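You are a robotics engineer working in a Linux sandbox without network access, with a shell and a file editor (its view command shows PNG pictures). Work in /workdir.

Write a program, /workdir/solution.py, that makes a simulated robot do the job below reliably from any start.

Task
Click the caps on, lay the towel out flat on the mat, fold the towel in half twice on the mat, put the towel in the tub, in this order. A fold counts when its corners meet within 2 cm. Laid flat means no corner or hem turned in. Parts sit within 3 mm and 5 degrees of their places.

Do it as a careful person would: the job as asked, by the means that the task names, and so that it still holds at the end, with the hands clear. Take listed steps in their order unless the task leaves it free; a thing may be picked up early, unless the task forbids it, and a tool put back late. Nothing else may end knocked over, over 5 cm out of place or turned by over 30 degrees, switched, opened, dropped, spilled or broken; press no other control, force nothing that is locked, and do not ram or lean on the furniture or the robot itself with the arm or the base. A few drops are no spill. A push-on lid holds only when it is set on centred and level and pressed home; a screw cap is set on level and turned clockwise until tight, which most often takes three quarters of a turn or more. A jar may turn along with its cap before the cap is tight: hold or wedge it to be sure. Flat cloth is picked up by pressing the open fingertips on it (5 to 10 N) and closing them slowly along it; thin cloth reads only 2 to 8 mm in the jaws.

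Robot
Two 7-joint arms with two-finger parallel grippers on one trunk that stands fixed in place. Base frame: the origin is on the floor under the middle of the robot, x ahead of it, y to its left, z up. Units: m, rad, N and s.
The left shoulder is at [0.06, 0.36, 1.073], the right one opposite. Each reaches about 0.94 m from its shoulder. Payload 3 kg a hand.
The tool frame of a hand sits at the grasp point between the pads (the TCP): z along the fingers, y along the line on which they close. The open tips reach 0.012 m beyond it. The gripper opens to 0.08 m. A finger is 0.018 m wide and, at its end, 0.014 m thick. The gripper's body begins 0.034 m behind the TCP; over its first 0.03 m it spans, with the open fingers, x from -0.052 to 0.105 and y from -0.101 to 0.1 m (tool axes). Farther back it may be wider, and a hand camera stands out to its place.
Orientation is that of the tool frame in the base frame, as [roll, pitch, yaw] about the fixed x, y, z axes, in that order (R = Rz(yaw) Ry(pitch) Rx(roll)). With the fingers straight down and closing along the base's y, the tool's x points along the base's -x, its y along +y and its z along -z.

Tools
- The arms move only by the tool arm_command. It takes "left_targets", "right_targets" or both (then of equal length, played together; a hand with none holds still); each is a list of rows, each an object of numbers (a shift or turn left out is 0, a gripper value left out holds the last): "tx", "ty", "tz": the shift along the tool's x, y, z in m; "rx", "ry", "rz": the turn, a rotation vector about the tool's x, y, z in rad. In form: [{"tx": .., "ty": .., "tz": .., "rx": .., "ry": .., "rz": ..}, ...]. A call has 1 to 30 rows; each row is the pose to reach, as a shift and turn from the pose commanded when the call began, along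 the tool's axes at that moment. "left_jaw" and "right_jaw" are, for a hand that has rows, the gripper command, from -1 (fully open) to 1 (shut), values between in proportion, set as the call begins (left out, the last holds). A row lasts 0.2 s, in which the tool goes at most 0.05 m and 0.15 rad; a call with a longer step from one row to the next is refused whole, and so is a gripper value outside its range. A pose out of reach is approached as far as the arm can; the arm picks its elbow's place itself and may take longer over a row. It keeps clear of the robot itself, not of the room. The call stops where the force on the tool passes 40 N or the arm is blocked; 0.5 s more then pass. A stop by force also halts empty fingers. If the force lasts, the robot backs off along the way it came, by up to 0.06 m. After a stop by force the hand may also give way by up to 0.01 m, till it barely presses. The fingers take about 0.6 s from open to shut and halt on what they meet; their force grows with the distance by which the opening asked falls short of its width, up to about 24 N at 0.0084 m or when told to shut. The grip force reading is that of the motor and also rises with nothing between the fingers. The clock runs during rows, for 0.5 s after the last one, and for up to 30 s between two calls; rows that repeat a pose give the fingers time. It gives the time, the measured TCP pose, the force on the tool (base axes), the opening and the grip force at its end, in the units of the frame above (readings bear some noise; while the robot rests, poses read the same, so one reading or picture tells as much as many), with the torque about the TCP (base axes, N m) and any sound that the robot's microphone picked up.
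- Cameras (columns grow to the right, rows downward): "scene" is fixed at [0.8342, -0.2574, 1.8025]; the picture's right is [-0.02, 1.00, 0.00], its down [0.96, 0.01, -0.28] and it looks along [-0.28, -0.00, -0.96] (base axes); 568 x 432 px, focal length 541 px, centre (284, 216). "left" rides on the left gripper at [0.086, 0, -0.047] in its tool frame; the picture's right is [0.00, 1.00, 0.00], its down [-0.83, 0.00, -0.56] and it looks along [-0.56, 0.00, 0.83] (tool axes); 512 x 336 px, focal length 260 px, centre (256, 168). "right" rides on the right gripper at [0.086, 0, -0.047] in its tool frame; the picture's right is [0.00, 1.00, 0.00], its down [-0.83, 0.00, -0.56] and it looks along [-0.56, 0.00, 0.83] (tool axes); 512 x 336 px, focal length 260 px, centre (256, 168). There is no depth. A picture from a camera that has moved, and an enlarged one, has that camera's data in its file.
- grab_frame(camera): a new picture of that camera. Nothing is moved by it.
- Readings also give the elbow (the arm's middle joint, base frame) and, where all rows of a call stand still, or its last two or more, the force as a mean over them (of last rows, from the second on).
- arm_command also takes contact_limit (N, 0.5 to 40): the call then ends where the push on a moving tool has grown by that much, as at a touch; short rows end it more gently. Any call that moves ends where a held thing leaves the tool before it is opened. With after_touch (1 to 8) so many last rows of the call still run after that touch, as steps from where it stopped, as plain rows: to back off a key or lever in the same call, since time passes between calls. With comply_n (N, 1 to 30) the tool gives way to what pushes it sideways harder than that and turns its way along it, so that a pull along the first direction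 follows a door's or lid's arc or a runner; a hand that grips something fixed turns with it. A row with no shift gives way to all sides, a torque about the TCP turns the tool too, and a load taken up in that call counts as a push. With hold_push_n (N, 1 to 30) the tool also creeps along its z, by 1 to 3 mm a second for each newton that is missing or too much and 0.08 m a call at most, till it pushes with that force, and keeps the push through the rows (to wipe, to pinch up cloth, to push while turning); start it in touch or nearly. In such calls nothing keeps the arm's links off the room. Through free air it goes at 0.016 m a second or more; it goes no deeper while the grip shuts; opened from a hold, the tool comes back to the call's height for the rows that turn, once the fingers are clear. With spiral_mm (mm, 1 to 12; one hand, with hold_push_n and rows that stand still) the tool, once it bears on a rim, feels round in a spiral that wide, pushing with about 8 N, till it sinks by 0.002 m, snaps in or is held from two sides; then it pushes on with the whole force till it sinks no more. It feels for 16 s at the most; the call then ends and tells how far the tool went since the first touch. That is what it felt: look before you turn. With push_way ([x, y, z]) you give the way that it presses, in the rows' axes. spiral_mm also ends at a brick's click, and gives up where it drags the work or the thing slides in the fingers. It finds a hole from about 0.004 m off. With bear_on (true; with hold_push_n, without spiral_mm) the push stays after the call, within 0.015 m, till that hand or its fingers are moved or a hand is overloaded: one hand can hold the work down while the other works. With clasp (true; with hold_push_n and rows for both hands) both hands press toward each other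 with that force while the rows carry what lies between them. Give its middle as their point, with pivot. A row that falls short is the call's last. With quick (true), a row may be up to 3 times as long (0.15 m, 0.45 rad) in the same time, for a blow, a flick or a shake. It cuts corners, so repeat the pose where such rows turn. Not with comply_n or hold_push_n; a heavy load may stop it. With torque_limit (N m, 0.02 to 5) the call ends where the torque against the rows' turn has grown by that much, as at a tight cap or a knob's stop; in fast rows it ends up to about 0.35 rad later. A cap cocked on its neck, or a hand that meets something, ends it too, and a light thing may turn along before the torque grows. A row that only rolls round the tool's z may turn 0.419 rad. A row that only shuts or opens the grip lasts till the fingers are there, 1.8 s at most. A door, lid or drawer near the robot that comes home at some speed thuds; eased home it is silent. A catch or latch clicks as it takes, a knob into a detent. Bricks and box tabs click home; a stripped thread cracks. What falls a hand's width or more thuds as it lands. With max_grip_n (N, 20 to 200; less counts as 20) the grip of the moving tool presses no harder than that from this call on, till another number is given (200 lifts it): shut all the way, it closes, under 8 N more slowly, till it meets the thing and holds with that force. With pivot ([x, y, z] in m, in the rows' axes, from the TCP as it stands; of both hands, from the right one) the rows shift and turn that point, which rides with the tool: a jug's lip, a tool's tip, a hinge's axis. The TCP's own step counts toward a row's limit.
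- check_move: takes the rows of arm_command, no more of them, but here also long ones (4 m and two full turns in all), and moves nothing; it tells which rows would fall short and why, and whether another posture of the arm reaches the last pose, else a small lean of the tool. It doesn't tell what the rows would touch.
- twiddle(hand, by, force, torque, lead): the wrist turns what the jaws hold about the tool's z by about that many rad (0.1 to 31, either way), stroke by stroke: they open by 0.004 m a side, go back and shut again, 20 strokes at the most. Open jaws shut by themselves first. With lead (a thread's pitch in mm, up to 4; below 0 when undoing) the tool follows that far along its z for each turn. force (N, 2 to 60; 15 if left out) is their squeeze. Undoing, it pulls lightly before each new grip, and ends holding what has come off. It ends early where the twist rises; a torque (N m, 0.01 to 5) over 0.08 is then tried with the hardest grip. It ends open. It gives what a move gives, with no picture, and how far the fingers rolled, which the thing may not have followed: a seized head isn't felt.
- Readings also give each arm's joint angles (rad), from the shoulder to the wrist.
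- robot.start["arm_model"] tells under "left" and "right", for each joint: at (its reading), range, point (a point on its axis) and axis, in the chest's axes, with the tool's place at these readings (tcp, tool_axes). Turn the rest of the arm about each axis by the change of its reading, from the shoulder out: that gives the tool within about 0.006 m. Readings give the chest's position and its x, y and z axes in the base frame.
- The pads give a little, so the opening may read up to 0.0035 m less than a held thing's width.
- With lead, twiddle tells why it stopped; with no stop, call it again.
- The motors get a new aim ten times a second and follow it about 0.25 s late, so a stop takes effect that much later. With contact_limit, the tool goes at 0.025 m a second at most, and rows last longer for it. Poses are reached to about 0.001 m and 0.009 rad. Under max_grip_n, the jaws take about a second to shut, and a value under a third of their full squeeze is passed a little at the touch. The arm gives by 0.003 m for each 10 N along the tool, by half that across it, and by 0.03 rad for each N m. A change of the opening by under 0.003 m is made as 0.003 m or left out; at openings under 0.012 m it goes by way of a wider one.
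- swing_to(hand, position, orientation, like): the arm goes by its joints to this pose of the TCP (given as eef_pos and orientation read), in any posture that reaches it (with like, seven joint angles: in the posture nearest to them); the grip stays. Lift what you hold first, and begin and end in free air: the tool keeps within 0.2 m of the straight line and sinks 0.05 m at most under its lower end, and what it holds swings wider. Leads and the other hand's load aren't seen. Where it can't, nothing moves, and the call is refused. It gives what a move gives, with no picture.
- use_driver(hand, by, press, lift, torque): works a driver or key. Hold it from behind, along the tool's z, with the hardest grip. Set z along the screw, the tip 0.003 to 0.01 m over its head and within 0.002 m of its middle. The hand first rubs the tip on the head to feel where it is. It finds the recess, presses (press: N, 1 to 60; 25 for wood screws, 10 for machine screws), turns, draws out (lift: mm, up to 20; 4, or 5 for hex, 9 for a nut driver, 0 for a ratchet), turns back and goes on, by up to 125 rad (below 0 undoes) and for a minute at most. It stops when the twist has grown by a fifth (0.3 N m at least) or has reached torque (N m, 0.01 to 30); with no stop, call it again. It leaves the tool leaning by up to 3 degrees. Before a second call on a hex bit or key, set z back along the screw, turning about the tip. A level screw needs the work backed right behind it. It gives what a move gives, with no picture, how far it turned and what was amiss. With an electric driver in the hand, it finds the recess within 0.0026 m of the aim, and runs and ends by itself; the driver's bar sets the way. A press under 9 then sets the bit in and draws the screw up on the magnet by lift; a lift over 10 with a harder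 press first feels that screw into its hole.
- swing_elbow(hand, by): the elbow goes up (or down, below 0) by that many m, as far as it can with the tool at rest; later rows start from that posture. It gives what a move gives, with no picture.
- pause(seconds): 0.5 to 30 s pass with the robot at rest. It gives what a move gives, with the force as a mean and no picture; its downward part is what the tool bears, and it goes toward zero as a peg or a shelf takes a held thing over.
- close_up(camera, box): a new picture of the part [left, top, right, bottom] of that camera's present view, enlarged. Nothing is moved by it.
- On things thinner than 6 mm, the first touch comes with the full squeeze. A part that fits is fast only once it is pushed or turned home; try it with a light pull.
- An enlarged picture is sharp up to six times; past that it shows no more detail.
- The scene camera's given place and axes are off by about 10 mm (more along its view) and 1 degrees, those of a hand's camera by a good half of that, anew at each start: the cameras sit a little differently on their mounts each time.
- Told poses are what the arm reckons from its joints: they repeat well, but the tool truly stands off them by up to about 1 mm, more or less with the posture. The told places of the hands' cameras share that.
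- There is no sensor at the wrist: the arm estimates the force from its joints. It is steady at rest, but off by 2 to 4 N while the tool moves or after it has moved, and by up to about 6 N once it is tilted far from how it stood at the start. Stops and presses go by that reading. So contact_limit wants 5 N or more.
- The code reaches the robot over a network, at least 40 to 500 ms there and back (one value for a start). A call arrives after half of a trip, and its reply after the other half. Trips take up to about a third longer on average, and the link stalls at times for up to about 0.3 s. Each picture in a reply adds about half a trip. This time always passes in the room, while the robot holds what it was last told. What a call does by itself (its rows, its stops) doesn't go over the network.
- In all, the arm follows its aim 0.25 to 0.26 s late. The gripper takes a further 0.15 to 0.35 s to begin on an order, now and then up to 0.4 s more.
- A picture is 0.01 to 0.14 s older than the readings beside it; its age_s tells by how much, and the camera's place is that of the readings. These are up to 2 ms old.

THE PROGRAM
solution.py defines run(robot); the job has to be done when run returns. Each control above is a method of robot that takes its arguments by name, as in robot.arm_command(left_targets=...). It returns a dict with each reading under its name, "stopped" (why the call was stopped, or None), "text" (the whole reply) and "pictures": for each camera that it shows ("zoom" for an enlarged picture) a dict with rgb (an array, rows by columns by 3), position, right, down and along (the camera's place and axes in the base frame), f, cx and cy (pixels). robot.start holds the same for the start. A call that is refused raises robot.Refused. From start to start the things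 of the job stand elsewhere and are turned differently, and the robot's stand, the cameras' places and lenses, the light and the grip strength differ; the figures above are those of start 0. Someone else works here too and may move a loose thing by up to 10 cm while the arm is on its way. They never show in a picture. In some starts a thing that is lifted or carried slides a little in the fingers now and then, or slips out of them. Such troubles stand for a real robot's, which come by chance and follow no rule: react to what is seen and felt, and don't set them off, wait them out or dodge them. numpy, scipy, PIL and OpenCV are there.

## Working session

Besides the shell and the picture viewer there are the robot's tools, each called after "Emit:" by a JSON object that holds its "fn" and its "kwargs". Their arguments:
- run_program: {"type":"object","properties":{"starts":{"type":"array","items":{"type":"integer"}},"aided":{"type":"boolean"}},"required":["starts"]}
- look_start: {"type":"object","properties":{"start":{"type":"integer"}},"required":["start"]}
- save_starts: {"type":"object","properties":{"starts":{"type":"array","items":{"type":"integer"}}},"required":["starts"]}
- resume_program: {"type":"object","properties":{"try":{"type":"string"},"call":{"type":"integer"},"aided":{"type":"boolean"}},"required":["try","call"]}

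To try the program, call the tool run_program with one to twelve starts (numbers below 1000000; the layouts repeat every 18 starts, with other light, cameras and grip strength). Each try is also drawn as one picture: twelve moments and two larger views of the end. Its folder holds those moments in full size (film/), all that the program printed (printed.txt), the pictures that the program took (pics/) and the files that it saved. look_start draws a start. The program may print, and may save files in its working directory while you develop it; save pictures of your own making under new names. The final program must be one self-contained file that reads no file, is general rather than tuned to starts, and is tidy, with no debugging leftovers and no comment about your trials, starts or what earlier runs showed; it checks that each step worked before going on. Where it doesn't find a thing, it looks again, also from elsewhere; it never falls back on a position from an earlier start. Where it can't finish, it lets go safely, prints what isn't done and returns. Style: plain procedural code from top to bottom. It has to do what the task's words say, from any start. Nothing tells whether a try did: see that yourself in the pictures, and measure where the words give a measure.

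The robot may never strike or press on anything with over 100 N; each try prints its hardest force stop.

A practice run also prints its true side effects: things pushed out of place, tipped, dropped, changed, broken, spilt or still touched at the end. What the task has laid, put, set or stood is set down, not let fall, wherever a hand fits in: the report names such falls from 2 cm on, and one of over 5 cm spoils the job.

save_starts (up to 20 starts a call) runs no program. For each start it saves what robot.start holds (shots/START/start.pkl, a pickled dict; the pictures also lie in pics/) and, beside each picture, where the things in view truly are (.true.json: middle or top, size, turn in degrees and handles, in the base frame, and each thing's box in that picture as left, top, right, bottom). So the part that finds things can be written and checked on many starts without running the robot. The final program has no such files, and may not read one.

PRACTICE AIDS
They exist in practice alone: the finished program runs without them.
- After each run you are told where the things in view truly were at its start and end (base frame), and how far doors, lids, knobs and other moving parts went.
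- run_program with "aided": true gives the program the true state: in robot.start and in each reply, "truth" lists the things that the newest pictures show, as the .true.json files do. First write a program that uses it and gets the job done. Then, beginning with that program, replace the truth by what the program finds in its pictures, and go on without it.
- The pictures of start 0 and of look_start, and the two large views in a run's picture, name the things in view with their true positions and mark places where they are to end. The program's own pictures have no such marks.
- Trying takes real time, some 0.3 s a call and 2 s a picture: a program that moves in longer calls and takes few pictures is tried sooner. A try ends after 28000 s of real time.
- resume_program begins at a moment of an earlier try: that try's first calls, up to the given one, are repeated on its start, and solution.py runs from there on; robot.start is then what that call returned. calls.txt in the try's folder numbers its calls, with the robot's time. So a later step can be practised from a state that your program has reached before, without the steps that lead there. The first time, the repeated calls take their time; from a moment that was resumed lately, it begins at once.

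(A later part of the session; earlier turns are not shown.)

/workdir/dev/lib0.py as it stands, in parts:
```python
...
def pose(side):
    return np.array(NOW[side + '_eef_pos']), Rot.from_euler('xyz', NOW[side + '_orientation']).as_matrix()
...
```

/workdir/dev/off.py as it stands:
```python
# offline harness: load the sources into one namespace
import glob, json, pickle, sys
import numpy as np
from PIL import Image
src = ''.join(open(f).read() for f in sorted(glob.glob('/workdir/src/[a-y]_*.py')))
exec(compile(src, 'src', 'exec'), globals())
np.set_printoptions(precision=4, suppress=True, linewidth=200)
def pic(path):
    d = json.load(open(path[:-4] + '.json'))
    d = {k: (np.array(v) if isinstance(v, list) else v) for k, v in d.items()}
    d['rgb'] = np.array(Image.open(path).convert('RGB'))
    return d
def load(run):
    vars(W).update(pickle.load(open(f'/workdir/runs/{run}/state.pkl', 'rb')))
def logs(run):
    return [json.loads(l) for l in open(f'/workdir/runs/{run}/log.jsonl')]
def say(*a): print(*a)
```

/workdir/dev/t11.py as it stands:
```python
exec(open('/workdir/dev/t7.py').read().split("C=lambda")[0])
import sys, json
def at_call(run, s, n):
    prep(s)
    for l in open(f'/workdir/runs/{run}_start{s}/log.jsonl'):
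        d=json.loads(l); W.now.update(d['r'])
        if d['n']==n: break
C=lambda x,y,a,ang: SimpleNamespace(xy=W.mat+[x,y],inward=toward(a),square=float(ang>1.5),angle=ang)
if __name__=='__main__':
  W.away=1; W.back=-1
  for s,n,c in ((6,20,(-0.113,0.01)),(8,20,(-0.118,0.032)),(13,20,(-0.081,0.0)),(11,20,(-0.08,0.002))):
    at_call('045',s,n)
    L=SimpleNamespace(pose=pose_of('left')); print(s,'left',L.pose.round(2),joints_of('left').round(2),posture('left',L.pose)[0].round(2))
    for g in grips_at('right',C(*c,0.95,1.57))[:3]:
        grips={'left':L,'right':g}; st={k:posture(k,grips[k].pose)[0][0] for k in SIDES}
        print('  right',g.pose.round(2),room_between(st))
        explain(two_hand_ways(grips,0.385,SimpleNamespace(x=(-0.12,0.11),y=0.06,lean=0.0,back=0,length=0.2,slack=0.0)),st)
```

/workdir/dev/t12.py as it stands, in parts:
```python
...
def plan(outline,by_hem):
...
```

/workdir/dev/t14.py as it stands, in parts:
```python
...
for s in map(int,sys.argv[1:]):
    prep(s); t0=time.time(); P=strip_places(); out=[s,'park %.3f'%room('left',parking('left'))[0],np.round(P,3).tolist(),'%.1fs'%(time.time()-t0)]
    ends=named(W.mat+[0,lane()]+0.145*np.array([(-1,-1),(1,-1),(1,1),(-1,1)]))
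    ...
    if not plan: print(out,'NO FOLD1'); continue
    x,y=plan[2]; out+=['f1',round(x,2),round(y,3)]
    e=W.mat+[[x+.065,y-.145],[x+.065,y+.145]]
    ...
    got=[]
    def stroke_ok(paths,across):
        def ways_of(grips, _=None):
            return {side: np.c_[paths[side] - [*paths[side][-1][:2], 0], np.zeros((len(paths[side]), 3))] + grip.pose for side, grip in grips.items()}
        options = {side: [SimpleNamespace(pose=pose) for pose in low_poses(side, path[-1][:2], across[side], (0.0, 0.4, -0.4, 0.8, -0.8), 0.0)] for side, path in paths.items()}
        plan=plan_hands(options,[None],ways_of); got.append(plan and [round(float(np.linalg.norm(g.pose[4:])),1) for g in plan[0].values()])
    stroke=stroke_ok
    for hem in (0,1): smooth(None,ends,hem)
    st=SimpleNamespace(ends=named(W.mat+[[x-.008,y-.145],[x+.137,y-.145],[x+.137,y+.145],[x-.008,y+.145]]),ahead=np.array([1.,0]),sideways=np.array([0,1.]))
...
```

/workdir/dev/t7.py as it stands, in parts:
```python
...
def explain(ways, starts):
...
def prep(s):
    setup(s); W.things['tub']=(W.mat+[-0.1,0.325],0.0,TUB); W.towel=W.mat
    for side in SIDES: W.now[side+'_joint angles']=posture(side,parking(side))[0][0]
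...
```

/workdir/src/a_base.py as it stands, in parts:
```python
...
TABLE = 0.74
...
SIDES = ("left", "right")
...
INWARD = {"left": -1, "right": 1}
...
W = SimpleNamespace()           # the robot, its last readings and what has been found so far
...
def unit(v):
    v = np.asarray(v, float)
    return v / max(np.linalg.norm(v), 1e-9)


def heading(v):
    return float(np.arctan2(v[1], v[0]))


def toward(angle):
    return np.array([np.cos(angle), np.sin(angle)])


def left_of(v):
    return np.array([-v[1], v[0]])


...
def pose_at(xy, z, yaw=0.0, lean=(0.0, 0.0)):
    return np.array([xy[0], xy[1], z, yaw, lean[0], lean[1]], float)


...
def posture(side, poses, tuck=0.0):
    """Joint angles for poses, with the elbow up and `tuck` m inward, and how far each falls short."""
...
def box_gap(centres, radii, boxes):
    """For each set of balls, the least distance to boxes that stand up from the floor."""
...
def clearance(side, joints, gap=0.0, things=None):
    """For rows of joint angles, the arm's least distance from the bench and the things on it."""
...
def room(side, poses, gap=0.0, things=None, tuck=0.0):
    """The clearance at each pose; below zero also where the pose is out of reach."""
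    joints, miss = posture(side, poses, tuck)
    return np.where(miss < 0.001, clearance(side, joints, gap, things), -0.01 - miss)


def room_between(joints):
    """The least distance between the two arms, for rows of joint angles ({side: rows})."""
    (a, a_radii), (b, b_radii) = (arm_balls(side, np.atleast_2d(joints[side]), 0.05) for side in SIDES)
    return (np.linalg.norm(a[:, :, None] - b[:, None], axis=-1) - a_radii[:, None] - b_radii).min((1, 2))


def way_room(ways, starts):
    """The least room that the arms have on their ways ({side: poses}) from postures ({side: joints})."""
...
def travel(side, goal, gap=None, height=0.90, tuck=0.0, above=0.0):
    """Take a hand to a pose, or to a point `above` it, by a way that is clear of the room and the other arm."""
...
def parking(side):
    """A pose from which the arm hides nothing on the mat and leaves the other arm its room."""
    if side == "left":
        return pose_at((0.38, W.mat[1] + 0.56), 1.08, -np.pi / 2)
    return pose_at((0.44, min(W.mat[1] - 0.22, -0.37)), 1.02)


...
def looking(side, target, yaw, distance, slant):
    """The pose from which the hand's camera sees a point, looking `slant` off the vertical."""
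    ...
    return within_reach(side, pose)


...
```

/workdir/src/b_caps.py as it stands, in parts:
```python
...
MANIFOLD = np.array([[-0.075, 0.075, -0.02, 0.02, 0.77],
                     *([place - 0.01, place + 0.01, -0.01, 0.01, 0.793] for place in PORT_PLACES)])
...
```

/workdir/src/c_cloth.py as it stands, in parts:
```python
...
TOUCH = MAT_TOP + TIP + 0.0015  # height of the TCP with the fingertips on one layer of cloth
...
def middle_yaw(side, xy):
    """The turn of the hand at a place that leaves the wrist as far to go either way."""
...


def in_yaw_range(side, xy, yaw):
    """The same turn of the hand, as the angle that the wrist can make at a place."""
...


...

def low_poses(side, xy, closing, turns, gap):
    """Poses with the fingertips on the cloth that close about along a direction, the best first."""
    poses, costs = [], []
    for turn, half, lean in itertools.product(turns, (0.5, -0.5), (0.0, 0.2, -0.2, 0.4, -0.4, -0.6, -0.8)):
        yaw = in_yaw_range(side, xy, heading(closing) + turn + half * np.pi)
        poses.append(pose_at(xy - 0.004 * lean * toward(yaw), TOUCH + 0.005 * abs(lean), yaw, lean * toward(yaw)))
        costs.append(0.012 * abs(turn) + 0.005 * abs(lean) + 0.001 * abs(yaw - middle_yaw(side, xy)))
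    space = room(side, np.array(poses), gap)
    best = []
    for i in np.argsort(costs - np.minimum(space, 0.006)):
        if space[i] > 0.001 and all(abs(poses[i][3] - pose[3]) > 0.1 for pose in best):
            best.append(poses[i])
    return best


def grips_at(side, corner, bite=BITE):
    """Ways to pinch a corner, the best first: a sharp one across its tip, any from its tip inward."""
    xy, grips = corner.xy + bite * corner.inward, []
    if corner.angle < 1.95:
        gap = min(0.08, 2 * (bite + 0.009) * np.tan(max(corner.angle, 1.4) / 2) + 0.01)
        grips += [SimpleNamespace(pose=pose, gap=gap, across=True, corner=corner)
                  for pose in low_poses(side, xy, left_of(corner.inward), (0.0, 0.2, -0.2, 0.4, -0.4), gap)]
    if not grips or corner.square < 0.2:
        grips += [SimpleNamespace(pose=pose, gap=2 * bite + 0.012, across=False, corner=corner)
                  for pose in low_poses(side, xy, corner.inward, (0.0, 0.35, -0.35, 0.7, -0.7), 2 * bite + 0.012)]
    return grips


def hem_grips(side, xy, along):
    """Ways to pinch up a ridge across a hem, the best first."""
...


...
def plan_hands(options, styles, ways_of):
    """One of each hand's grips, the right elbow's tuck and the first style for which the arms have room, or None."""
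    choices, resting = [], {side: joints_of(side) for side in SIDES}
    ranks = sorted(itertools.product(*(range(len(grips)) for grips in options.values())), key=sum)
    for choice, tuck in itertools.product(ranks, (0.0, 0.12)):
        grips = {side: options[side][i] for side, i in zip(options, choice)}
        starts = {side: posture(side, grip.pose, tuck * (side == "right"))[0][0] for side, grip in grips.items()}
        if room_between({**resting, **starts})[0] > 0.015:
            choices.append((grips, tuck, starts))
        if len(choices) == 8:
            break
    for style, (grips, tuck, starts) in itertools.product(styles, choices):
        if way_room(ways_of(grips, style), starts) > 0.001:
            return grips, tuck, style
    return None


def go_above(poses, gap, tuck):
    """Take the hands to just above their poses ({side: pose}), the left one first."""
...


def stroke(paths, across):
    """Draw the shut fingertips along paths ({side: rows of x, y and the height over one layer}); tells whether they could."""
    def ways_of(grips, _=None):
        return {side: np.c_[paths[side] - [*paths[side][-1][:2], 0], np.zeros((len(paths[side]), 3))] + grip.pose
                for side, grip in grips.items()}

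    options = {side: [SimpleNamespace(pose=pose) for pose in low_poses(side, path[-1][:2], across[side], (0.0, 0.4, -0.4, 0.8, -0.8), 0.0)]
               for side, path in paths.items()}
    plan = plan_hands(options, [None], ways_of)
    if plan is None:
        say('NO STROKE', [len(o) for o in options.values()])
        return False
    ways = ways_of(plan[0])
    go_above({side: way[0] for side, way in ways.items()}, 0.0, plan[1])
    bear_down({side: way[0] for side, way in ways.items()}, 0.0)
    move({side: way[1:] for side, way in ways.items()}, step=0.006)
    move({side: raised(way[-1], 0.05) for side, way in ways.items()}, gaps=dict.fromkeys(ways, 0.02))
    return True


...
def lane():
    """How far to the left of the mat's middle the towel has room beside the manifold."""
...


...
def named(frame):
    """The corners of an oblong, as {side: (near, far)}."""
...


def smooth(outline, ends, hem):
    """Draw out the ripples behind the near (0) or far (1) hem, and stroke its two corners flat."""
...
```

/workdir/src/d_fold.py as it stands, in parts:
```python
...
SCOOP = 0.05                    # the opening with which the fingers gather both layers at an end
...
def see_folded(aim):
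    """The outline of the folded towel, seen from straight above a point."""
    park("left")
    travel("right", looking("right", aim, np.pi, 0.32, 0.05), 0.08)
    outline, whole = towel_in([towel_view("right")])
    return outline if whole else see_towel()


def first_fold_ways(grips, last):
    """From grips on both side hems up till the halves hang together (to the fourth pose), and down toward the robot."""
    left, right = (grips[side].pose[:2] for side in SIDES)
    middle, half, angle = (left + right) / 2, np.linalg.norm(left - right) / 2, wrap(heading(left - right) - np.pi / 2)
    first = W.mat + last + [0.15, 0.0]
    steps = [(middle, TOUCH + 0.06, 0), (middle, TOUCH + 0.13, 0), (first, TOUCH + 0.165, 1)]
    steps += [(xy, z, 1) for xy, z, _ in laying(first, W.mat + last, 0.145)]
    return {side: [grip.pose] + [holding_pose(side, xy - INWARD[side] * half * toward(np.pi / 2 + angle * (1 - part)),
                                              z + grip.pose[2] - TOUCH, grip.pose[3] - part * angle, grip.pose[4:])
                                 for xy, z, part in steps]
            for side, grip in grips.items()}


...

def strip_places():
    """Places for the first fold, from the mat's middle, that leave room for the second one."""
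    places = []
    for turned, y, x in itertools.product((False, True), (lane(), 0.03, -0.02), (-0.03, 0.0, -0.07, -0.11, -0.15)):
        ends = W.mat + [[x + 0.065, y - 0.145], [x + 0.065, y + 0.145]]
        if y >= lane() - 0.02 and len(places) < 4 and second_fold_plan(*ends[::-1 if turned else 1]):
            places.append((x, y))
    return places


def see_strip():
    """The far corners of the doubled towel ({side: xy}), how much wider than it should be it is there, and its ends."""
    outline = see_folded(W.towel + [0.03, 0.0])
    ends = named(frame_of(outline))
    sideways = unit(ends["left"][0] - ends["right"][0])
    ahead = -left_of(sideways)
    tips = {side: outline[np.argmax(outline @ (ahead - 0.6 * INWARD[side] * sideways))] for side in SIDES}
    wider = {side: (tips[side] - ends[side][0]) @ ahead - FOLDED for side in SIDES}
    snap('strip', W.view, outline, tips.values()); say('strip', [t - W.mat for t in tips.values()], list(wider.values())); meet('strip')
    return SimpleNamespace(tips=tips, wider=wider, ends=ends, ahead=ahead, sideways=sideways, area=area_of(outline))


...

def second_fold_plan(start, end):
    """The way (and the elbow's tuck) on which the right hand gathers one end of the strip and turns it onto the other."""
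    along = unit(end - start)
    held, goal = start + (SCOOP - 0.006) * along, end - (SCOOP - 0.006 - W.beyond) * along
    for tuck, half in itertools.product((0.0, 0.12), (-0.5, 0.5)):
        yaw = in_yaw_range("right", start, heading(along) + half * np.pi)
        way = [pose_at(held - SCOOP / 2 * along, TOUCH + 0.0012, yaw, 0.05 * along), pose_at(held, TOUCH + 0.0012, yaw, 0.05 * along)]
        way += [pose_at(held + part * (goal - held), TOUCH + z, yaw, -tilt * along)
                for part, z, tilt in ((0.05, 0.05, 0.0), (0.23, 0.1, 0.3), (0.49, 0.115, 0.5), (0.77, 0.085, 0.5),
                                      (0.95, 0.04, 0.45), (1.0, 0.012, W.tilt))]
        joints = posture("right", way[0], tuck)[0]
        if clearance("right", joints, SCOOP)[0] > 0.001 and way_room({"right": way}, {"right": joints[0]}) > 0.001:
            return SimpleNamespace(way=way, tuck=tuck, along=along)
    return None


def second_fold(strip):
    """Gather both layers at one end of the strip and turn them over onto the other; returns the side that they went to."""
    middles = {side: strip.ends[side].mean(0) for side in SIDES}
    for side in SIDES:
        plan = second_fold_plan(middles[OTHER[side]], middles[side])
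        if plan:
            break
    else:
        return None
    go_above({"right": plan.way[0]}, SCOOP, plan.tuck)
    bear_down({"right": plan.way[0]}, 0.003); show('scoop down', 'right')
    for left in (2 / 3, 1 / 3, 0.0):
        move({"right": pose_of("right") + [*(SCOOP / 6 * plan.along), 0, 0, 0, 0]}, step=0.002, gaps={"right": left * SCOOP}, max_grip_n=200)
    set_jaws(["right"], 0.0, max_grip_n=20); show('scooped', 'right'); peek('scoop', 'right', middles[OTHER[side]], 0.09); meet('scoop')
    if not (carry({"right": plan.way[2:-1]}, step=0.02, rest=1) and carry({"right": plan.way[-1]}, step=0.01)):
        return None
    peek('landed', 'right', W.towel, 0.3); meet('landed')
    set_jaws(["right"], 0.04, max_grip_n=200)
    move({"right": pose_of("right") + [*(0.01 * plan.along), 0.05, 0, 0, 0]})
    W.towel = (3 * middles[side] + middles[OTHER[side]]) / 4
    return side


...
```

```bash
cd /workdir; cat > dev/t16.py <<'E'
exec(open('/workdir/dev/t11.py').read().split("if __name__")[0])
for s in range(18):
    prep(s); m,y,b=W.things['manifold']; print(s,W.mat.round(3),(m-W.mat).round(3),round(np.degrees(y)),round(lane(),3))
print(MANIFOLD)
E
python3 dev/t16.py; cat dev/t1.py; sed -n 1,265p src/b_caps.py
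```

```text
0 [ 0.64  -0.255] [-0.032 -0.269] 174 0.0
1 [ 0.54  -0.155] [ 0.063 -0.258] -91 0.0
2 [ 0.54  -0.155] [-0.068 -0.198] -76 0.033
3 [ 0.54  -0.155] [ 0.045 -0.264] -89 0.0
4 [ 0.49  -0.405] [ 0.021 -0.281] -92 0.0
5 [ 0.54  -0.255] [ 0.018 -0.265] 146 0.0
6 [ 0.49  -0.405] [ 0.019 -0.24 ] -156 0.0
7 [ 0.64  -0.205] [ 0.042 -0.282] -94 0.0
8 [ 0.49  -0.305] [-0.039 -0.234] -9 0.0
9 [ 0.59  -0.205] [-0.01  -0.314] -151 0.0
10 [ 0.64  -0.305] [-0.025 -0.196] -143 0.018
11 [ 0.59  -0.205] [ 0.025 -0.25 ] 180 0.0
12 [ 0.64  -0.255] [ 0.027 -0.217] 106 0.014
13 [ 0.54  -0.155] [ 0.05  -0.195] -138 0.023
14 [ 0.59  -0.205] [-0.136 -0.285] 92 0.0
15 [ 0.54  -0.355] [ 0.009 -0.302] 98 0.0
16 [ 0.54  -0.155] [-0.111 -0.301] -176 0.0
17 [ 0.64  -0.155] [ 0.046 -0.291] -135 0.0
[[-0.075  0.075 -0.02   0.02   0.77 ]
 [-0.067 -0.047 -0.01   0.01   0.793]
 [-0.029 -0.009 -0.01   0.01   0.793]
 [ 0.009  0.029 -0.01   0.01   0.793]
 [ 0.047  0.067 -0.01   0.01   0.793]]
exec(open('/workdir/dev/off.py').read())
sys.path.insert(0,'/workdir/dev'); import viz, time
def setup(s):
    T=viz.truth(s); W.things={}; W.robot=SimpleNamespace(start=viz.start(s)); W.now=dict(W.robot.start)
    W.mat=np.array([t for t in T if t['name']=='mat'][0]['top'][:2])
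    m=[t for t in T if t['name']=='glue manifold'][0]
    W.things['manifold']=(np.array(m['centre'][:2]),np.radians(m['yaw']),MANIFOLD)
    return [np.array(t['centre'][:2]) for t in T if t['name']=='yellow port cap']
if __name__=='__main__':
  setup(0)
  for side in SIDES:
    t0=time.time(); q,m=posture(side,pose_of(side)); print(q,m,joints_of(side),time.time()-t0); print(arm_balls(side,q,0)[0][0,:8])
    print(posture(side,pose_at((0.4,-0.4*INWARD[side]),0.76,0),0.14))
  for s in range(18):
    caps=setup(s); t0=time.time()
    f=lambda xy,z,o: ' '.join('%3d%s'%(round(1000*min(h.merit,0.02)),' tT'[int(h.tuck*10+.5)]) for h in holds_at(xy,z,o))
    P=sorted(ports_now(),key=lambda p:p[1])
    print('%2d'%s,' | '.join(f(p,CAP_SEATED,P) for p in P[:1]),' CAPS ',' | '.join(f(c,CAP_HOLD,caps) for c in caps), round(time.time()-t0,1))


# ---------------------------------------------------------------- finding caps and ports

CAP_RADIUS = 0.010
CAP_HEIGHT = 0.017
PORT_TOP = 0.7875
CAP_HOLD = 0.757                # height of the TCP at a cap on the table
CAP_SEATED = 0.7925             # and with that cap home on its port
LEANS = (0.0, 0.2, -0.2, 0.35, -0.35, 0.5)
PORT_PLACES = 0.038 * np.array([-1.5, -0.5, 0.5, 1.5])
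MANIFOLD = np.array([[-0.075, 0.075, -0.02, 0.02, 0.77],
                     *([place - 0.01, place + 0.01, -0.01, 0.01, 0.793] for place in PORT_PLACES)])


def yellow(view):
    """Where a picture shows the yellow of the caps or the brass of the ports."""
    r, g, b = channels(view)
    return (np.minimum(r, g) - b > 0.22 * np.maximum(r, g) + 4) & (g > 0.68 * r) & (g < 1.1 * r)


def disc_mean(image, radius, inner=0.0):
    """The mean of an image over a disc or ring (in cells) round each point."""
    span = np.arange(-int(radius), int(radius) + 1)
    distance = np.hypot(*np.meshgrid(span, span))
    kernel = np.float32((distance <= radius) & (distance >= inner))
    return cv2.filter2D(np.float32(image), -1, kernel / kernel.sum(), borderType=cv2.BORDER_CONSTANT)


def cylinder_mask(view, xy, low, high, radius):
    """The pixels that an upright cylinder covers."""
    rim = xy + radius * toward(np.linspace(0, 2 * np.pi, 16, endpoint=False)).T
    pixels = project(view, np.vstack([np.c_[rim, [z] * 16] for z in (low, high)]))
    mask = np.zeros(view.rgb.shape[:2], np.uint8)
    return cv2.fillConvexPoly(mask, cv2.convexHull(np.int32(np.clip(pixels, -1e4, 1e4) * 8)), 1, shift=3) > 0


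def find_bore(view, near, within=0.004):
    """The middle of an open port's dark bore near a point, or None."""
    cell, half = 0.00025, within + 0.008
    corner = near - half
    r, g, _ = channels(view)
    light = from_above(view, r + g, corner, (2 * half,) * 2, PORT_TOP, cell)
    core, rim = disc_mean(light, 0.002 / cell), disc_mean(light, 0.0062 / cell, 0.0046 / cell)
    offsets = np.stack(np.indices(light.shape), -1) * cell - half
    darkness = np.where(np.linalg.norm(offsets, axis=-1) < within, core / (rim + 1), 9)
    best = np.unravel_index(darkness.argmin(), light.shape)
    if darkness[best] > 0.6 or core[best] == 0:
        return None
    middle = offsets[best]
    for _ in range(3):
        inside = np.linalg.norm(offsets - middle, axis=-1) < 0.0046
        middle = offsets[inside & (light < 0.7 * core[best] + 0.3 * rim[best])].mean(0)
    return near + middle


def row_of_ports(spots):
    """The places of four evenly spaced ports that lie nearest to four spots."""
    return np.mean(spots, 0) + np.outer(PORT_PLACES, unit(PORT_PLACES @ spots))


def find_ports(view):
    """Find the manifold as an evenly spaced row of four yellow spots; tells which ports are open."""
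    cell, corner = 0.001, W.mat + [-0.3, -0.42]
    spots = from_above(view, np.float32(yellow(view)), corner, (0.56, 0.5), PORT_TOP - 0.008, cell)
    score = cv2.GaussianBlur(disc_mean(spots, 9) - disc_mean(spots, 20, 14), (0, 0), 2)
    peaks = corner + cell * np.argwhere((score == cv2.dilate(score, np.ones((21, 21)))) & (score > 0.15))
    best, least = None, 0.006
    for a, b in itertools.combinations(peaks, 2):
        spots = peaks[np.linalg.norm(row_of_ports([a, a, b, b])[:, None] - peaks, axis=-1).argmin(1)]
        misfit = np.linalg.norm(row_of_ports(spots) - spots, axis=1).max()
        if "manifold" in W.things:
            misfit += min(0.002, 0.1 * np.linalg.norm(spots.mean(0) - W.things["manifold"][0])) - 0.002
        if misfit < least:
            best, least = spots, misfit
    if best is None:
        return None
    bores = [find_bore(view, spot, 0.005) for spot in best]
    places = np.array([spot if bore is None else bore for spot, bore in zip(best, bores)])
    is_open = np.array([bore is not None for bore in bores])
    along = unit(PORT_PLACES @ places)
    middle = np.average(places - np.outer(PORT_PLACES, along), 0, 1 + 4 * is_open)
    W.things["manifold"] = (middle, heading(along), MANIFOLD)
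    return is_open


def ports_now():
    middle, yaw, _ = W.things["manifold"]
    return middle + np.outer(PORT_PLACES, toward(yaw))


def find_caps(view, middle, reach, cell):
    """The loose caps within reach of a point: where a cap's foot and its top would both be yellow."""
    mask = yellow(view)
    for port in ports_now():
        mask &= ~cylinder_mask(view, port, 0.768, 0.793, 0.0115)
    if has_cap():
        tcp = measured("right")[0]
        mask &= ~cylinder_mask(view, tcp[:2], tcp[2] - 0.02, tcp[2] + 0.005, 0.018)
    corner, score = middle - reach - 0.014, 0.0
    for z in (TABLE + 0.001, TABLE + CAP_HEIGHT - 0.002):
        plane = from_above(view, np.float32(mask), corner, (2 * reach + 0.028,) * 2, z, cell)
        score += disc_mean(plane, 0.0095 / cell) - 0.2 * disc_mean(plane, 0.013 / cell, 0.011 / cell)
    places = corner + cell * np.stack(np.indices(score.shape), -1)
    offsets = places - W.mat
    score[(abs(places - middle).max(-1) > reach) | (offsets[..., 0] > 0.2)
          | ((offsets[..., 0] > 0.135) & (abs(offsets[..., 1] + 0.27) < 0.06))] = 0
    caps = []
    while score.max() > 1.4:
        near = np.linalg.norm(places - places[np.unravel_index(score.argmax(), score.shape)], axis=-1)
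        caps.append(places[(near < 0.004) & (score > score.max() - 0.03)].mean(0))
        score[near < 0.017] = 0
    return caps


# ---------------------------------------------------------------- capping

def survey():
    """Look over the right part of the bench; returns the open ports and the loose caps."""
    caps, is_open = [], None
    for offset, yaw, distance, slant in (((-0.03, -0.24), 0.0, 0.34, 0.2), ((-0.03, -0.26), -1.4, 0.33, 0.4),
                                         ((0.0, -0.12), 0.3, 0.4, 0.4)):
        travel("right", looking("right", W.mat + offset, yaw, distance, slant))
        view = look("right")
        if find_ports(view) is None:
            continue
        seen = find_ports(close_look("right", np.c_[ports_now(), [PORT_TOP] * 4], 20))
        is_open = is_open if seen is None else seen
        caps += [xy for xy in find_caps(view, W.mat + [-0.05, -0.12], 0.3, 0.001)
                 if all(np.linalg.norm(xy - cap) > 0.012 for cap in caps)]
        if is_open is not None and len(caps) + has_cap() == is_open.sum():
            break
    if is_open is None:
        raise Unfinished("the manifold was not found")
    return list(ports_now()[is_open]), caps


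def has_cap():
    return 0.015 < opening("right") < 0.023


def holding(hold, above=0.0):
    """The pose of the right hand for a hold on a cap: it leans about its closing line."""
    return pose_at(hold.xy - hold.shy * toward(hold.yaw), hold.z + 0.006 * abs(hold.lean) + above,
                   hold.yaw, hold.lean * toward(hold.yaw))


def holds_at(xy, z, others, shy=0.0):
    """For each lean, the roomiest hold on a cap among others; `shy` keeps the pads back from its middle."""
    post = np.array([[-0.008, 0.008, -0.008, 0.008, TABLE + CAP_HEIGHT if z < 0.77 else 0.793]])
    things = [(other, 0.0, post) for other in others if np.linalg.norm(other - xy) > 0.01]
    if z < 0.77:
        things.append(W.things["manifold"])
    best = []
    for lean in LEANS:
        options = []
        for tuck in (0.0, 0.1, 0.2):
            holds = [SimpleNamespace(xy=xy, z=z, shy=shy, lean=lean, yaw=yaw, tuck=tuck)
                     for yaw in np.arange(-2.9, 3.0, 0.125)]
            for hold, space in zip(holds, room("right", [holding(hold) for hold in holds], 0.034, things, tuck)):
                hold.merit = min(space, 0.012) - 0.0005 * abs(hold.yaw) - 0.004 * abs(lean) - 0.007 * tuck
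            options += holds
        best.append(max(options, key=lambda hold: hold.merit))
    return best


def go_over(hold, above, gap=None):
    travel("right", holding(hold), gap, 0.825, hold.tuck, above)


def take_cap(hold):
    """Look at a cap from close by and grip it; tells whether it is in the fingers."""
    go_over(hold, 0.06, 0.034)
    seen = find_caps(close_look("right", [[*hold.xy, 0.75]], 70), hold.xy, 0.005, 0.00025)
    say('seen', [xy - hold.xy for xy in seen])
    if not seen or abs(seen[0] - hold.xy).max() > 0.0045:
        return False
    hold.xy = seen[0]
    if not move({"right": [holding(hold, 0.04), holding(hold)]}, step=0.005, contact_limit=8):
        stand(["right"], gap=0.0, max_grip_n=200)
    show('took', 'right')
    move({"right": holding(hold, 0.06)}, step=0.025, gaps=None if has_cap() else {"right": 0.034})
    return has_cap()


def let_go_of_cap():
    stand(["right"], gap=0.03)
    move({"right": raised(pose_of("right"), 0.04)})


def set_cap_down(taken, caps):
    """Stand the cap that is in the fingers on a free place of the mat."""
    spots = [W.mat + (x, y) for x in (0.0, -0.08, 0.06) for y in (-0.08, -0.03, 0.02)]
    spot = max(spots, key=lambda xy: min(0.14, *np.linalg.norm(np.array([*caps, *ports_now()]) - xy, axis=1)))
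    hold = holds_at(spot, taken.z, caps)[LEANS.index(taken.lean)]
    go_over(hold, 0.02)
    move({"right": holding(hold, -0.003)}, step=0.002, contact_limit=5)
    let_go_of_cap()


def press_down(**options):
    stand(["right"], 10, hold_push_n=26, push_way=(-measured("right")[1][2]).tolist(), **options)
    show('pressed %s %d' % (options, W.snaps), 'right')


def push_cap_on(hold):
    """Find the port's bore from close by, set the held cap on it and press until it snaps."""
    go_over(hold, 0.033)
    bore = find_bore(close_look("right", [[*hold.xy, PORT_TOP]], 45), hold.xy, 0.008)
    say('bore', None if bore is None else bore - hold.xy)
    if bore is None or not has_cap():
        return
    hold.xy, snaps = bore, W.snaps
    if move({"right": [holding(hold, 0.018), holding(hold, -0.008)]}, step=0.002, contact_limit=7):
        show('touch %d' % W.snaps, 'right')
        if pose_of("right")[2] > holding(hold, 0.006)[2]:
            press_down(spiral_mm=4)
        if W.snaps == snaps and pose_of("right")[2] < holding(hold, 0.006)[2]:
            press_down()
    if W.snaps > snaps:
        let_go_of_cap()
    else:
        move({"right": holding(hold, 0.04)}, step=0.01)


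def press_caps_home():
    """Press on every cap with shut fingertips."""
    for port in ports_now():
        hold = max(holds_at(port, 0.805, ports_now()), key=lambda hold: hold.merit)
        go_over(hold, 0.02, 0.0)
        if move({"right": holding(hold, -0.007)}, step=0.002, contact_limit=7):
            press_down()
        move({"right": holding(hold, 0.025)})


def cap_the_ports():
    taken = None
    park("left")
    for _ in range(16):
        ports, caps = survey()
        say('survey', len(ports), np.array(caps).round(3).tolist(), W.snaps, has_cap())
        if has_cap():
            set_cap_down(taken, caps)
            continue
        if not ports or not caps:
            break
        sets = holds_at(min(ports, key=lambda xy: xy[1]), CAP_SEATED, ports_now())
        enough = min(0.003, max(hold.merit for hold in sets) - 0.002)
        pairs = [pair for cap in caps for pair in zip(holds_at(cap, CAP_HOLD, caps), sets)]
        taken, seat = max(pairs, key=lambda pair: min(pair[0].merit, pair[1].merit) + 0.1 * pair[0].merit)
        hemmed_in = [cap for cap in caps if abs(cap - W.mat).max() > 0.13]
        if not hemmed_in or (taken.merit > 0.002 and seat.merit > enough):
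            say('plan', taken, seat)
            if take_cap(taken):
                push_cap_on(seat)
        else:
            taken = max((hold for cap in hemmed_in for shy in (0.0, 0.004)
                         for hold in holds_at(cap, CAP_HOLD + 0.004, caps, shy)), key=lambda hold: hold.merit)
            say('aside', taken)
            if take_cap(taken):
                set_cap_down(taken, caps)
    if ports:
        raise Unfinished(f"{len(ports)} of the ports have no cap")
    if W.snaps < len(PORT_PLACES):
        press_caps_home()
```

```bash
cd /workdir; cat > dev/t17.py <<'E'
exec(open('/workdir/dev/t11.py').read().split("if __name__")[0])
W.beyond=0.005; W.tilt=0.3; W.bias=0.006; W.hover=0.001
for s in map(int,sys.argv[1:]):
    prep(s)
    ends=named(W.mat+[0,lane()]+0.145*np.array([(-1,-1),(1,-1),(1,1),(-1,1)]))
    options = {side: hem_grips(side, (near + far) / 2 + W.bias * along + 0.02 * INWARD[side] * left_of(along), along) for side, (near, far) in ends.items() for along in [unit(far - near)]}
    print(s,[len(o) for o in options.values()])
    for y in (0.0,0.015,0.03):
        row=[]
        for x in (-0.17,-0.15,-0.13,-0.11,-0.09,-0.07,-0.05,-0.03,0.0,0.02):
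            e=W.mat+[[x+.065,y-.145],[x+.065,y+.145]]
            row.append('%5.2f:%s%s%s'%(x,'1' if plan_hands(options,[(x,y)],first_fold_ways) else '.','L' if second_fold_plan(*e) else '.','R' if second_fold_plan(*e[::-1]) else '.'))
        print('  y',y,*row)
E
python3 dev/t17.py 10 12 13 2 0 17 2>&1 | sed 's/np.float64//g'
```

```text
10 [1, 2]
  y 0.0 -0.17:1.. -0.15:1.. -0.13:1.. -0.11:1.. -0.09:1.. -0.07:1.. -0.05:1.. -0.03:1..  0.00:.LR  0.02:1LR
  y 0.015 -0.17:... -0.15:... -0.13:... -0.11:... -0.09:... -0.07:... -0.05:... -0.03:...  0.00:.LR  0.02:.LR
  y 0.03 -0.17:... -0.15:... -0.13:... -0.11:... -0.09:... -0.07:... -0.05:... -0.03:...  0.00:.LR  0.02:.LR
12 [2, 2]
  y 0.0 -0.17:1L. -0.15:1L. -0.13:1L. -0.11:1L. -0.09:1.. -0.07:1.. -0.05:1.. -0.03:1..  0.00:1.R  0.02:1LR
  y 0.015 -0.17:... -0.15:... -0.13:... -0.11:... -0.09:... -0.07:... -0.05:... -0.03:...  0.00:.LR  0.02:.LR
  y 0.03 -0.17:... -0.15:... -0.13:... -0.11:... -0.09:... -0.07:... -0.05:... -0.03:...  0.00:.LR  0.02:.LR
13 [2, 2]
  y 0.0 -0.17:1L. -0.15:1L. -0.13:1L. -0.11:1L. -0.09:1.. -0.07:1.. -0.05:1.. -0.03:1..  0.00:1..  0.02:1..
  y 0.015 -0.17:1.. -0.15:1.. -0.13:1.. -0.11:1.. -0.09:1.. -0.07:1.. -0.05:1.. -0.03:1..  0.00:1..  0.02:1..
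  y 0.03 -0.17:1.. -0.15:1.. -0.13:1.. -0.11:1.. -0.09:1.. -0.07:1.. -0.05:1.. -0.03:1..  0.00:1..  0.02:1..
2 [2, 2]
  y 0.0 -0.17:1.. -0.15:... -0.13:... -0.11:... -0.09:... -0.07:.L. -0.05:.L. -0.03:1LR  0.00:1LR  0.02:1LR
  y 0.015 -0.17:1.. -0.15:1.. -0.13:1.. -0.11:1.. -0.09:1.. -0.07:1.. -0.05:1.. -0.03:1LR  0.00:1LR  0.02:1LR
  y 0.03 -0.17:1.. -0.15:1.. -0.13:1.. -0.11:1.. -0.09:1.. -0.07:1.. -0.05:1.. -0.03:1LR  0.00:1LR  0.02:1LR
0 [2, 2]
  y 0.0 -0.17:1L. -0.15:1L. -0.13:1L. -0.11:1L. -0.09:1L. -0.07:1L. -0.05:1L. -0.03:1LR  0.00:1LR  0.02:1LR
  y 0.015 -0.17:... -0.15:... -0.13:... -0.11:... -0.09:... -0.07:... -0.05:... -0.03:.LR  0.00:.LR  0.02:.LR
  y 0.03 -0.17:... -0.15:... -0.13:... -0.11:... -0.09:... -0.07:... -0.05:... -0.03:.LR  0.00:.LR  0.02:.LR
17 [2, 2]
  y 0.0 -0.17:1L. -0.15:1L. -0.13:1L. -0.11:1L. -0.09:1L. -0.07:1L. -0.05:1L. -0.03:1LR  0.00:1LR  0.02:1LR
  y 0.015 -0.17:1.. -0.15:1.. -0.13:1.. -0.11:1.. -0.09:1.. -0.07:1.. -0.05:1.. -0.03:1LR  0.00:1LR  0.02:1LR
  y 0.03 -0.17:1.. -0.15:1.. -0.13:1.. -0.11:1.. -0.09:1.. -0.07:1.. -0.05:1.. -0.03:1LR  0.00:1LR  0.02:1LR
```

```bash
cd /workdir; python3 - <<'E'
import re
p='src/c_cloth.py'; s=open(p).read()
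old=s[s.index('def low_poses('):s.index('def grips_at(')]
new='''def low_poses(side, xy, closing, turns, gap, shifts=((0.0, 0.0),)):
    """Poses with the fingertips on the cloth that close about along a direction and have room to shift, the best first."""
    poses, costs = [], []
    for turn, half, lean in itertools.product(turns, (0.5, -0.5), (0.0, 0.2, -0.2, 0.4, -0.4, -0.6, -0.8)):
        yaw = in_yaw_range(side, xy, heading(closing) + turn + half * np.pi)
        poses.append(pose_at(xy - 0.004 * lean * toward(yaw), TOUCH + 0.005 * abs(lean), yaw, lean * toward(yaw)))
        costs.append(0.012 * abs(turn) + 0.005 * abs(lean) + 0.001 * abs(yaw - middle_yaw(side, xy)))
    space = np.min([room(side, poses + pose_at(shift, 0), gap) for shift in shifts], 0)
    best = []
    for i in np.argsort(costs - np.minimum(space, 0.006)):
        if space[i] > 0.001 and all(abs(poses[i][3] - pose[3]) > 0.1 for pose in best):
            best.append(poses[i])
    return best


'''
s=s.replace(old,new)
old=s[s.index('def stroke('):s.index('    plan = plan_hands(options, [None], ways_of)')]
new='''def stroke(paths, across):
    """Draw the shut fingertips along paths ({side: rows of x, y and the height over one layer}); tells whether they could."""
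    def ways_of(grips, _=None):
        return {side: np.pad(paths[side] - [*paths[side][0, :2], 0], ((0, 0), (0, 3))) + grip.pose for side, grip in grips.items()}

    options = {side: [SimpleNamespace(pose=pose) for pose in low_poses(side, path[0, :2], across[side], (0.0, 0.4, -0.4, 0.8, -0.8), 0.02,
                                                                       path[[0, -1], :2] - path[0, :2])]
               for side, path in paths.items()}
'''
s=s.replace(old,new)
open(p,'w').write(s)
p='src/d_fold.py'; s=open(p).read()
s=s.replace("grip.pose[3] - part * angle, grip.pose[4:])","grip.pose[3] - part * angle, (1 - part) * grip.pose[4:])")
old=s[s.index('def strip_places('):s.index('def see_strip(')]
new='''def strip_places():
    """Places for the first fold, from the mat's middle, that lie clear of the manifold and leave room for the second one."""
    middle, yaw, boxes = W.things["manifold"]
    turn = Rotation.from_rotvec([0, 0, yaw]).as_matrix()
    for turned, y, x in itertools.product((False, True), (0.0, 0.015, 0.03), (-0.03, 0.0, -0.07, -0.11, -0.15, 0.02)):
        edge = np.linspace([x - 0.02, y - 0.145, TABLE], [x + 0.17, y - 0.145, TABLE], 20) + [*(W.mat - middle), 0]
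        ends = W.mat + [[x + 0.065, y - 0.145], [x + 0.065, y + 0.145]]
        if box_gap(edge @ turn, np.zeros(20), boxes) > 0.01 and second_fold_plan(*ends[::-1 if turned else 1], 0.005):
            yield x, y


'''
s=s.replace(old,new)
old=s[s.index('def second_fold_plan('):s.index('def second_fold(')]
new='''def second_fold_plan(start, end, spare=0.001):
    """The way (and the elbow's tuck) on which the right hand gathers one end of the strip and turns it onto the other."""
    along = unit(end - start)
    held, goal = start + (SCOOP - 0.006) * along, end - (SCOOP - 0.006 - W.beyond) * along
    for last, tuck, half in itertools.product((W.tilt, 0.05), (0.0, 0.12), (-0.5, 0.5)):
        yaw = in_yaw_range("right", start, heading(along) + half * np.pi)
        way = [pose_at(held - SCOOP / 2 * along, TOUCH + 0.0012, yaw, 0.05 * along), pose_at(held, TOUCH + 0.0012, yaw, 0.05 * along)]
        way += [pose_at(held + part * (goal - held), TOUCH + z, yaw, -tilt * along)
                for part, z, tilt in ((0.05, 0.05, 0.0), (0.23, 0.1, 0.3), (0.49, 0.115, 0.5), (0.77, 0.085, 0.5),
                                      (0.95, 0.04, min(0.45, last + 0.2)), (1.0, 0.012, last))]
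        joints = posture("right", way[0], tuck)[0]
        if clearance("right", joints, SCOOP)[0] > spare and way_room({"right": way}, {"right": joints[0]}) > spare:
            return SimpleNamespace(way=way, tuck=tuck, along=along)
    return None


'''
s=s.replace(old,new)
open(p,'w').write(s)
E
grep -n "itertools.product(styles" src/c_cloth.py
python3 - <<'E'
p='/workdir/src/c_cloth.py'; s=open(p).read()
old='''    for style, (grips, tuck, starts) in itertools.product(styles, choices):
        if way_room(ways_of(grips, style), starts) > 0.001:
            return grips, tuck, style
'''
new='''    for style in styles:
        for grips, tuck, starts in choices:
            if way_room(ways_of(grips, style), starts) > 0.001:
                return grips, tuck, style
'''
assert old in s
open(p,'w').write(s.replace(old,new))
p='/workdir/dev/t14.py'; s=open(p).read()
s=s.replace("P=strip_places(); out=[s,'park %.3f'%room('left',parking('left'))[0],np.round(P,3).tolist(),'%.1fs'%(time.time()-t0)]","P=strip_places(); out=[s]")
s=s.replace("x,y=plan[2]; out+=[","x,y=plan[2]; out+=['%.1fs'%(time.time()-t0),")
a=s.index("    def stroke_ok"); b=s.index("    for hem in (0,1)")
s=s[:a]+'''    def go_above(poses,gap,tuck): got.append([(round(float(p[3]),1),round(float(np.linalg.norm(p[4:])),1)) for p in poses.values()])
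    bear_down=move=lambda *a,**k:None
    say=lambda *a: got.append(None)
'''+s[b:]
open(p,'w').write(s)
E
cat dev/off.py; python3 dev/t14.py 0 1 2 3 4 5 6 7 8 > /tmp/a.txt 2>&1 & python3 dev/t14.py 9 10 11 12 13 14 15 16 17 > /tmp/b.txt 2>&1; wait; cat /tmp/a.txt /tmp/b.txt
```

```text
293:    for style, (grips, tuck, starts) in itertools.product(styles, choices):
# offline harness: load the sources into one namespace
import glob, json, pickle, sys
import numpy as np
from PIL import Image
src = ''.join(open(f).read() for f in sorted(glob.glob('/workdir/src/[a-y]_*.py')))
exec(compile(src, 'src', 'exec'), globals())
np.set_printoptions(precision=4, suppress=True, linewidth=200)
def pic(path):
    d = json.load(open(path[:-4] + '.json'))
    d = {k: (np.array(v) if isinstance(v, list) else v) for k, v in d.items()}
    d['rgb'] = np.array(Image.open(path).convert('RGB'))
    return d
def load(run):
    vars(W).update(pickle.load(open(f'/workdir/runs/{run}/state.pkl', 'rb')))
def logs(run):
    return [json.loads(l) for l in open(f'/workdir/runs/{run}/log.jsonl')]
def say(*a): print(*a)
0 0.5s f1 -0.03 0.0 left tub ([0.79, 0.0, 0.0], (0.0, 0)) look 0.190 0.165 [[(-4.3, 0.0), (0.8, 0.0)], [(-3.2, 0.6), (-0.8, 0.2)], [(1.6, 0.4), (1.6, 0.0)]]
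1 0.5s f1 -0.07 0.0 left tub ([0.79, 0.0, 0.0], (0.0, 0)) look 0.081 0.165 [[(-1.2, 0.2), (0.8, 0.0)], [(0.4, 0.0), (0.0, 0.0)], [(-1.6, 0.2), (1.6, 0.0)]]
2 0.5s f1 -0.03 0.0 left tub ([0.79, 0.0, 0.0], (0.0, 0)) look 0.090 0.165 [[(-1.2, 0.4), (-0.0, 0.2)], [(-2.8, 0.0), (-0.8, 0.0)], [(-1.6, 0.0), (1.6, 0.4)]]
3 0.5s f1 -0.07 0.0 left tub ([0.79, 0.0, 0.0], (0.0, 0)) look 0.081 0.165 [[(-1.2, 0.2), (0.8, 0.0)], [(0.4, 0.0), (2.4, 0.2)], [(-1.6, 0.2), (1.6, 0.2)]]
4 0.4s f1 0.0 0.0 left tub ([0.79, 0.0, 0.0], (0.0, 0)) look 0.197 0.165 [[(-0.8, 0.2), (-2.8, 0.6)], [(-3.2, 0.6), (-0.4, 0.0)], [(-1.6, 0.4), (-1.6, 0.0)]]
5 0.4s f1 -0.03 0.0 left tub ([0.79, 0.0, 0.0], (0.0, 0)) look 0.160 0.165 [[(-0.8, 0.4), (-2.4, 0.6)], [(0.4, 0.0), (-0.8, 0.2)], [(-1.6, 0.0), (1.6, 0.0)]]
6 0.7s f1 -0.11 0.0 left tub ([0.79, 0.0, 0.0], (0.0, 0)) look -0.055 0.165 [[(-0.8, 0.2), (-2.8, 0.6)], [(-3.2, 0.6), (0.0, 0.0)], [(-1.6, 0.0), (1.6, 0.0)]]
7 0.6s f1 -0.07 0.0 left tub ([0.79, 0.0, 0.0], (0.0, 0)) look 0.154 0.165 [[(1.6, 0.4), (0.8, 0.0)], [(-0.0, 0.4), (2.4, 0.2)], [(1.6, 0.4), (1.6, 0.0)]]
8 0.6s f1 0.0 0.0 left tub ([0.79, 0.0, 0.0], (0.0, 0)) look 0.197 0.165 [[(-4.3, 0.0), (1.2, 0.0)], [(0.4, 0.0), (-0.8, 0.2)], [(-1.6, 0.0), (1.6, 0.0)]]
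9 0.5s f1 -0.03 0.0 left tub ([0.79, 0.0, 0.0], (0.0, 0)) look 0.151 0.165 [[(-4.3, 0.0), (0.8, 0.0)], [(-2.8, 0.2), (-0.4, 0.0)], [(-1.6, 0.0), (1.6, 0.0)]]
10 1.3s f1 -0.15 0.03 left tub ([0.79, 0.28, 0.28], (0.0, 0)) look 0.227 0.165 [None, None, [(-1.6, 0.2), (1.6, 0.0)]]
11 0.4s f1 -0.03 0.0 left tub ([0.79, 0.0, 0.0], (0.0, 0)) look 0.151 0.165 [[(-4.3, 0.0), (0.8, 0.0)], [(-2.8, 0.2), (-0.4, 0.0)], [(-1.6, 0.0), (1.6, 0.0)]]
12 0.9s f1 -0.11 0.015 left tub ([0.79, 0.14, 0.14], (0.0, 0)) look 0.168 0.165 [None, [(-3.2, 0.6), (2.4, 0.0)], [(1.6, 0.4), (1.6, 0.0)]]
13 0.4s f1 -0.11 0.0 left tub ([0.79, 0.0, 0.0], (0.0, 0)) look 0.090 0.165 [[(-1.6, 0.2), (0.8, 0.0)], None, [(-1.6, 0.2), (1.6, 0.0)]]
14 0.4s f1 -0.03 0.0 left tub ([0.79, 0.0, 0.0], (0.0, 0)) look 0.151 0.165 [[(-4.3, 0.0), (0.8, 0.0)], [(-2.8, 0.2), (-0.4, 0.0)], [(-1.6, 0.0), (1.6, 0.0)]]
15 0.4s f1 -0.03 0.0 left tub ([0.79, 0.0, 0.0], (0.0, 0)) look 0.224 0.165 [[(-4.3, 0.0), (0.8, 0.0)], [(-3.2, 0.6), (-0.4, 0.0)], [(-2.0, 0.2), (1.6, 0.0)]]
16 0.4s f1 -0.03 0.0 left tub ([0.79, 0.0, 0.0], (0.0, 0)) look 0.090 0.165 [[(-1.2, 0.2), (0.8, 0.0)], [(0.4, 0.0), (2.4, 0.2)], [(-1.6, 0.0), (1.6, 0.0)]]
17 0.4s f1 -0.03 0.0 left tub ([0.79, 0.0, 0.0], (0.0, 0)) look 0.127 0.165 [[(-1.6, 0.2), (0.8, 0.0)], [(-2.8, 0.2), (-0.4, 0.0)], [(-1.6, 0.0), (1.6, 0.0)]]
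```

```bash
cd /workdir; python3 - <<'E'
p='src/d_fold.py'; s=open(p).read()
old='''    travel("right", looking("right", aim, np.pi, 0.32, 0.05), 0.08)
'''
new='''    poses = np.array([looking("right", aim, yaw, 0.32, 0.05) for yaw in (np.pi, 0.0)])
    travel("right", poses[np.argmax(room("right", poses, 0.08) > 0.02)], 0.08)
'''
assert old in s
open(p,'w').write(s.replace(old,new))
p='src/c_cloth.py'; s=open(p).read()
s=s.replace("(0.0, 0.4, -0.4, 0.8, -0.8), 0.02,","(0.0, 0.4, -0.4, 0.8, -0.8, 1.2, -1.2), 0.02,")
open(p,'w').write(s)
E
cat > dev/t15.py <<'E'
exec(open('/workdir/dev/t11.py').read().split("if __name__")[0])
W.beyond=0.005; W.tilt=0.3; W.bias=0.006; W.hover=0.001
for s in map(int,sys.argv[1:]):
    prep(s); print(s,room('right',[looking('right',W.mat+[-.01,0],yaw,0.32,0.05) for yaw in (np.pi,0,1.57,-1.57)]))
    ends=named(W.mat+[0,lane()]+0.145*np.array([(-1,-1),(1,-1),(1,1),(-1,1)]))
    _ph=plan_hands
    def plan_hands(options,styles,ways_of):
        plan=_ph(options,styles,ways_of)
        print(s,hem,'OK' if plan else 'None',{k:[(round(g.pose[3],2),round(np.linalg.norm(g.pose[4:]),1)) for g in o] for k,o in options.items()})
        if not plan and all(options.values()):
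            for i,j in ((0,0),(1,1),(2,2)):
                try: grips={'left':options['left'][i],'right':options['right'][j]}
                except IndexError: continue
                st={k:posture(k,grips[k].pose)[0][0] for k in SIDES}; print('  rb',room_between(st).round(3))
                explain(ways_of(grips),st)
        return None
    for hem in (0,1): smooth(None,ends,hem)
    plan_hands=_ph
E
python3 dev/t15.py 6 10 12 13 2>&1 | sed 's/np.float64//g' | grep -v "NO STR"
```

```text
6 [-0.0555  0.1845  0.2154  0.1703]
6 0 OK {'left': [((-0.79), (0.2)), ((-1.19), (0.2)), ((-3.93), (0.2)), ((-4.33), (0.0)), ((-1.59), (0.2)), ((-1.99), (0.2)), ((-2.73), (0.4)), ((0.41), (0.4)), ((1.16), (0.4))], 'right': [((0.79), (0.0)), ((-2.36), (0.0)), ((0.39), (0.0)), ((1.19), (0.0)), ((-1.96), (0.0)), ((-0.01), (0.0)), ((1.59), (0.0)), ((-2.76), (0.6)), ((-1.56), (0.0)), ((3.13), (0.2)), ((-0.41), (0.0)), ((-1.16), (0.0)), ((1.99), (0.0)), ((2.73), (0.0))]}
6 1 OK {'left': [((-3.16), (0.6)), ((-1.16), (0.4)), ((-0.41), (0.4)), ((-3.56), (0.4))], 'right': [((-0.39), (0.0)), ((-0.79), (0.4)), ((2.36), (0.4)), ((0.01), (0.0)), ((0.41), (0.0)), ((-1.99), (0.4))]}
10 [0.2031 0.1845 0.2154 0.1703]
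10 0 OK {'left': [((-0.79), (0.4)), ((-3.93), (0.4)), ((-1.19), (0.2)), ((-4.33), (0.2)), ((-1.59), (0.2)), ((-1.99), (0.2)), ((1.16), (0.0)), ((-2.73), (0.4)), ((0.41), (0.4))], 'right': [((0.79), (0.0)), ((-2.36), (0.2)), ((0.39), (0.0)), ((1.19), (0.0)), ((-1.96), (0.0)), ((3.53), (0.2)), ((-0.01), (0.0)), ((1.59), (0.0)), ((-1.56), (0.0)), ((3.13), (0.0)), ((-0.41), (0.0)), ((1.99), (0.0)), ((-1.16), (0.0)), ((2.73), (0.0))]}
10 1 None {'left': [], 'right': [((-0.79), (0.0)), ((2.36), (0.0)), ((-0.39), (0.0)), ((2.76), (0.4)), ((0.01), (0.0)), ((3.16), (0.4)), ((0.41), (0.0)), ((-1.99), (0.6))]}
12 [0.1632 0.1845 0.2154 0.1344]
12 0 OK {'left': [((-0.79), (0.4)), ((-3.93), (0.4)), ((-1.19), (0.2)), ((-4.33), (0.2)), ((-1.59), (0.2)), ((-1.99), (0.2)), ((1.16), (0.0)), ((-2.73), (0.4)), ((0.41), (0.4))], 'right': [((0.79), (0.0)), ((1.19), (0.0)), ((0.39), (0.0)), ((-1.96), (0.0)), ((3.53), (0.2)), ((1.59), (0.0)), ((-0.01), (0.0)), ((3.13), (0.0)), ((-1.56), (0.0)), ((1.99), (0.0)), ((-0.41), (0.0)), ((2.73), (0.0)), ((-1.16), (0.0))]}
12 1 OK {'left': [((-3.16), (0.6)), ((-0.41), (0.4)), ((-3.56), (0.4))], 'right': [((2.36), (0.0)), ((-0.79), (0.0)), ((-0.39), (0.0)), ((2.76), (0.4)), ((0.01), (0.0)), ((3.16), (0.4)), ((0.41), (0.0))]}
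13 [0.0903 0.1149 0.1554 0.0685]
13 0 OK {'left': [((-0.79), (0.6)), ((-1.19), (0.4)), ((-4.33), (0.4)), ((-1.59), (0.2)), ((-1.99), (0.2)), ((1.16), (0.0)), ((-2.73), (0.4))], 'right': [((0.79), (0.0)), ((3.93), (0.2)), ((1.19), (0.0)), ((0.39), (0.0)), ((3.53), (0.0)), ((1.59), (0.0)), ((-0.01), (0.0)), ((-1.96), (0.6)), ((3.13), (0.0)), ((-1.56), (0.0)), ((1.99), (0.0)), ((-0.41), (0.0)), ((2.73), (0.0)), ((-1.16), (0.0))]}
13 1 OK {'left': [((-2.36), (0.2)), ((0.79), (0.2)), ((-2.76), (0.0)), ((0.39), (0.0)), ((-0.01), (0.0)), ((-3.16), (0.2)), ((-1.56), (0.4)), ((-1.16), (0.0)), ((-0.41), (0.0)), ((1.59), (0.6)), ((-3.56), (0.2))], 'right': [((0.41), (0.2)), ((3.56), (0.0))]}
```

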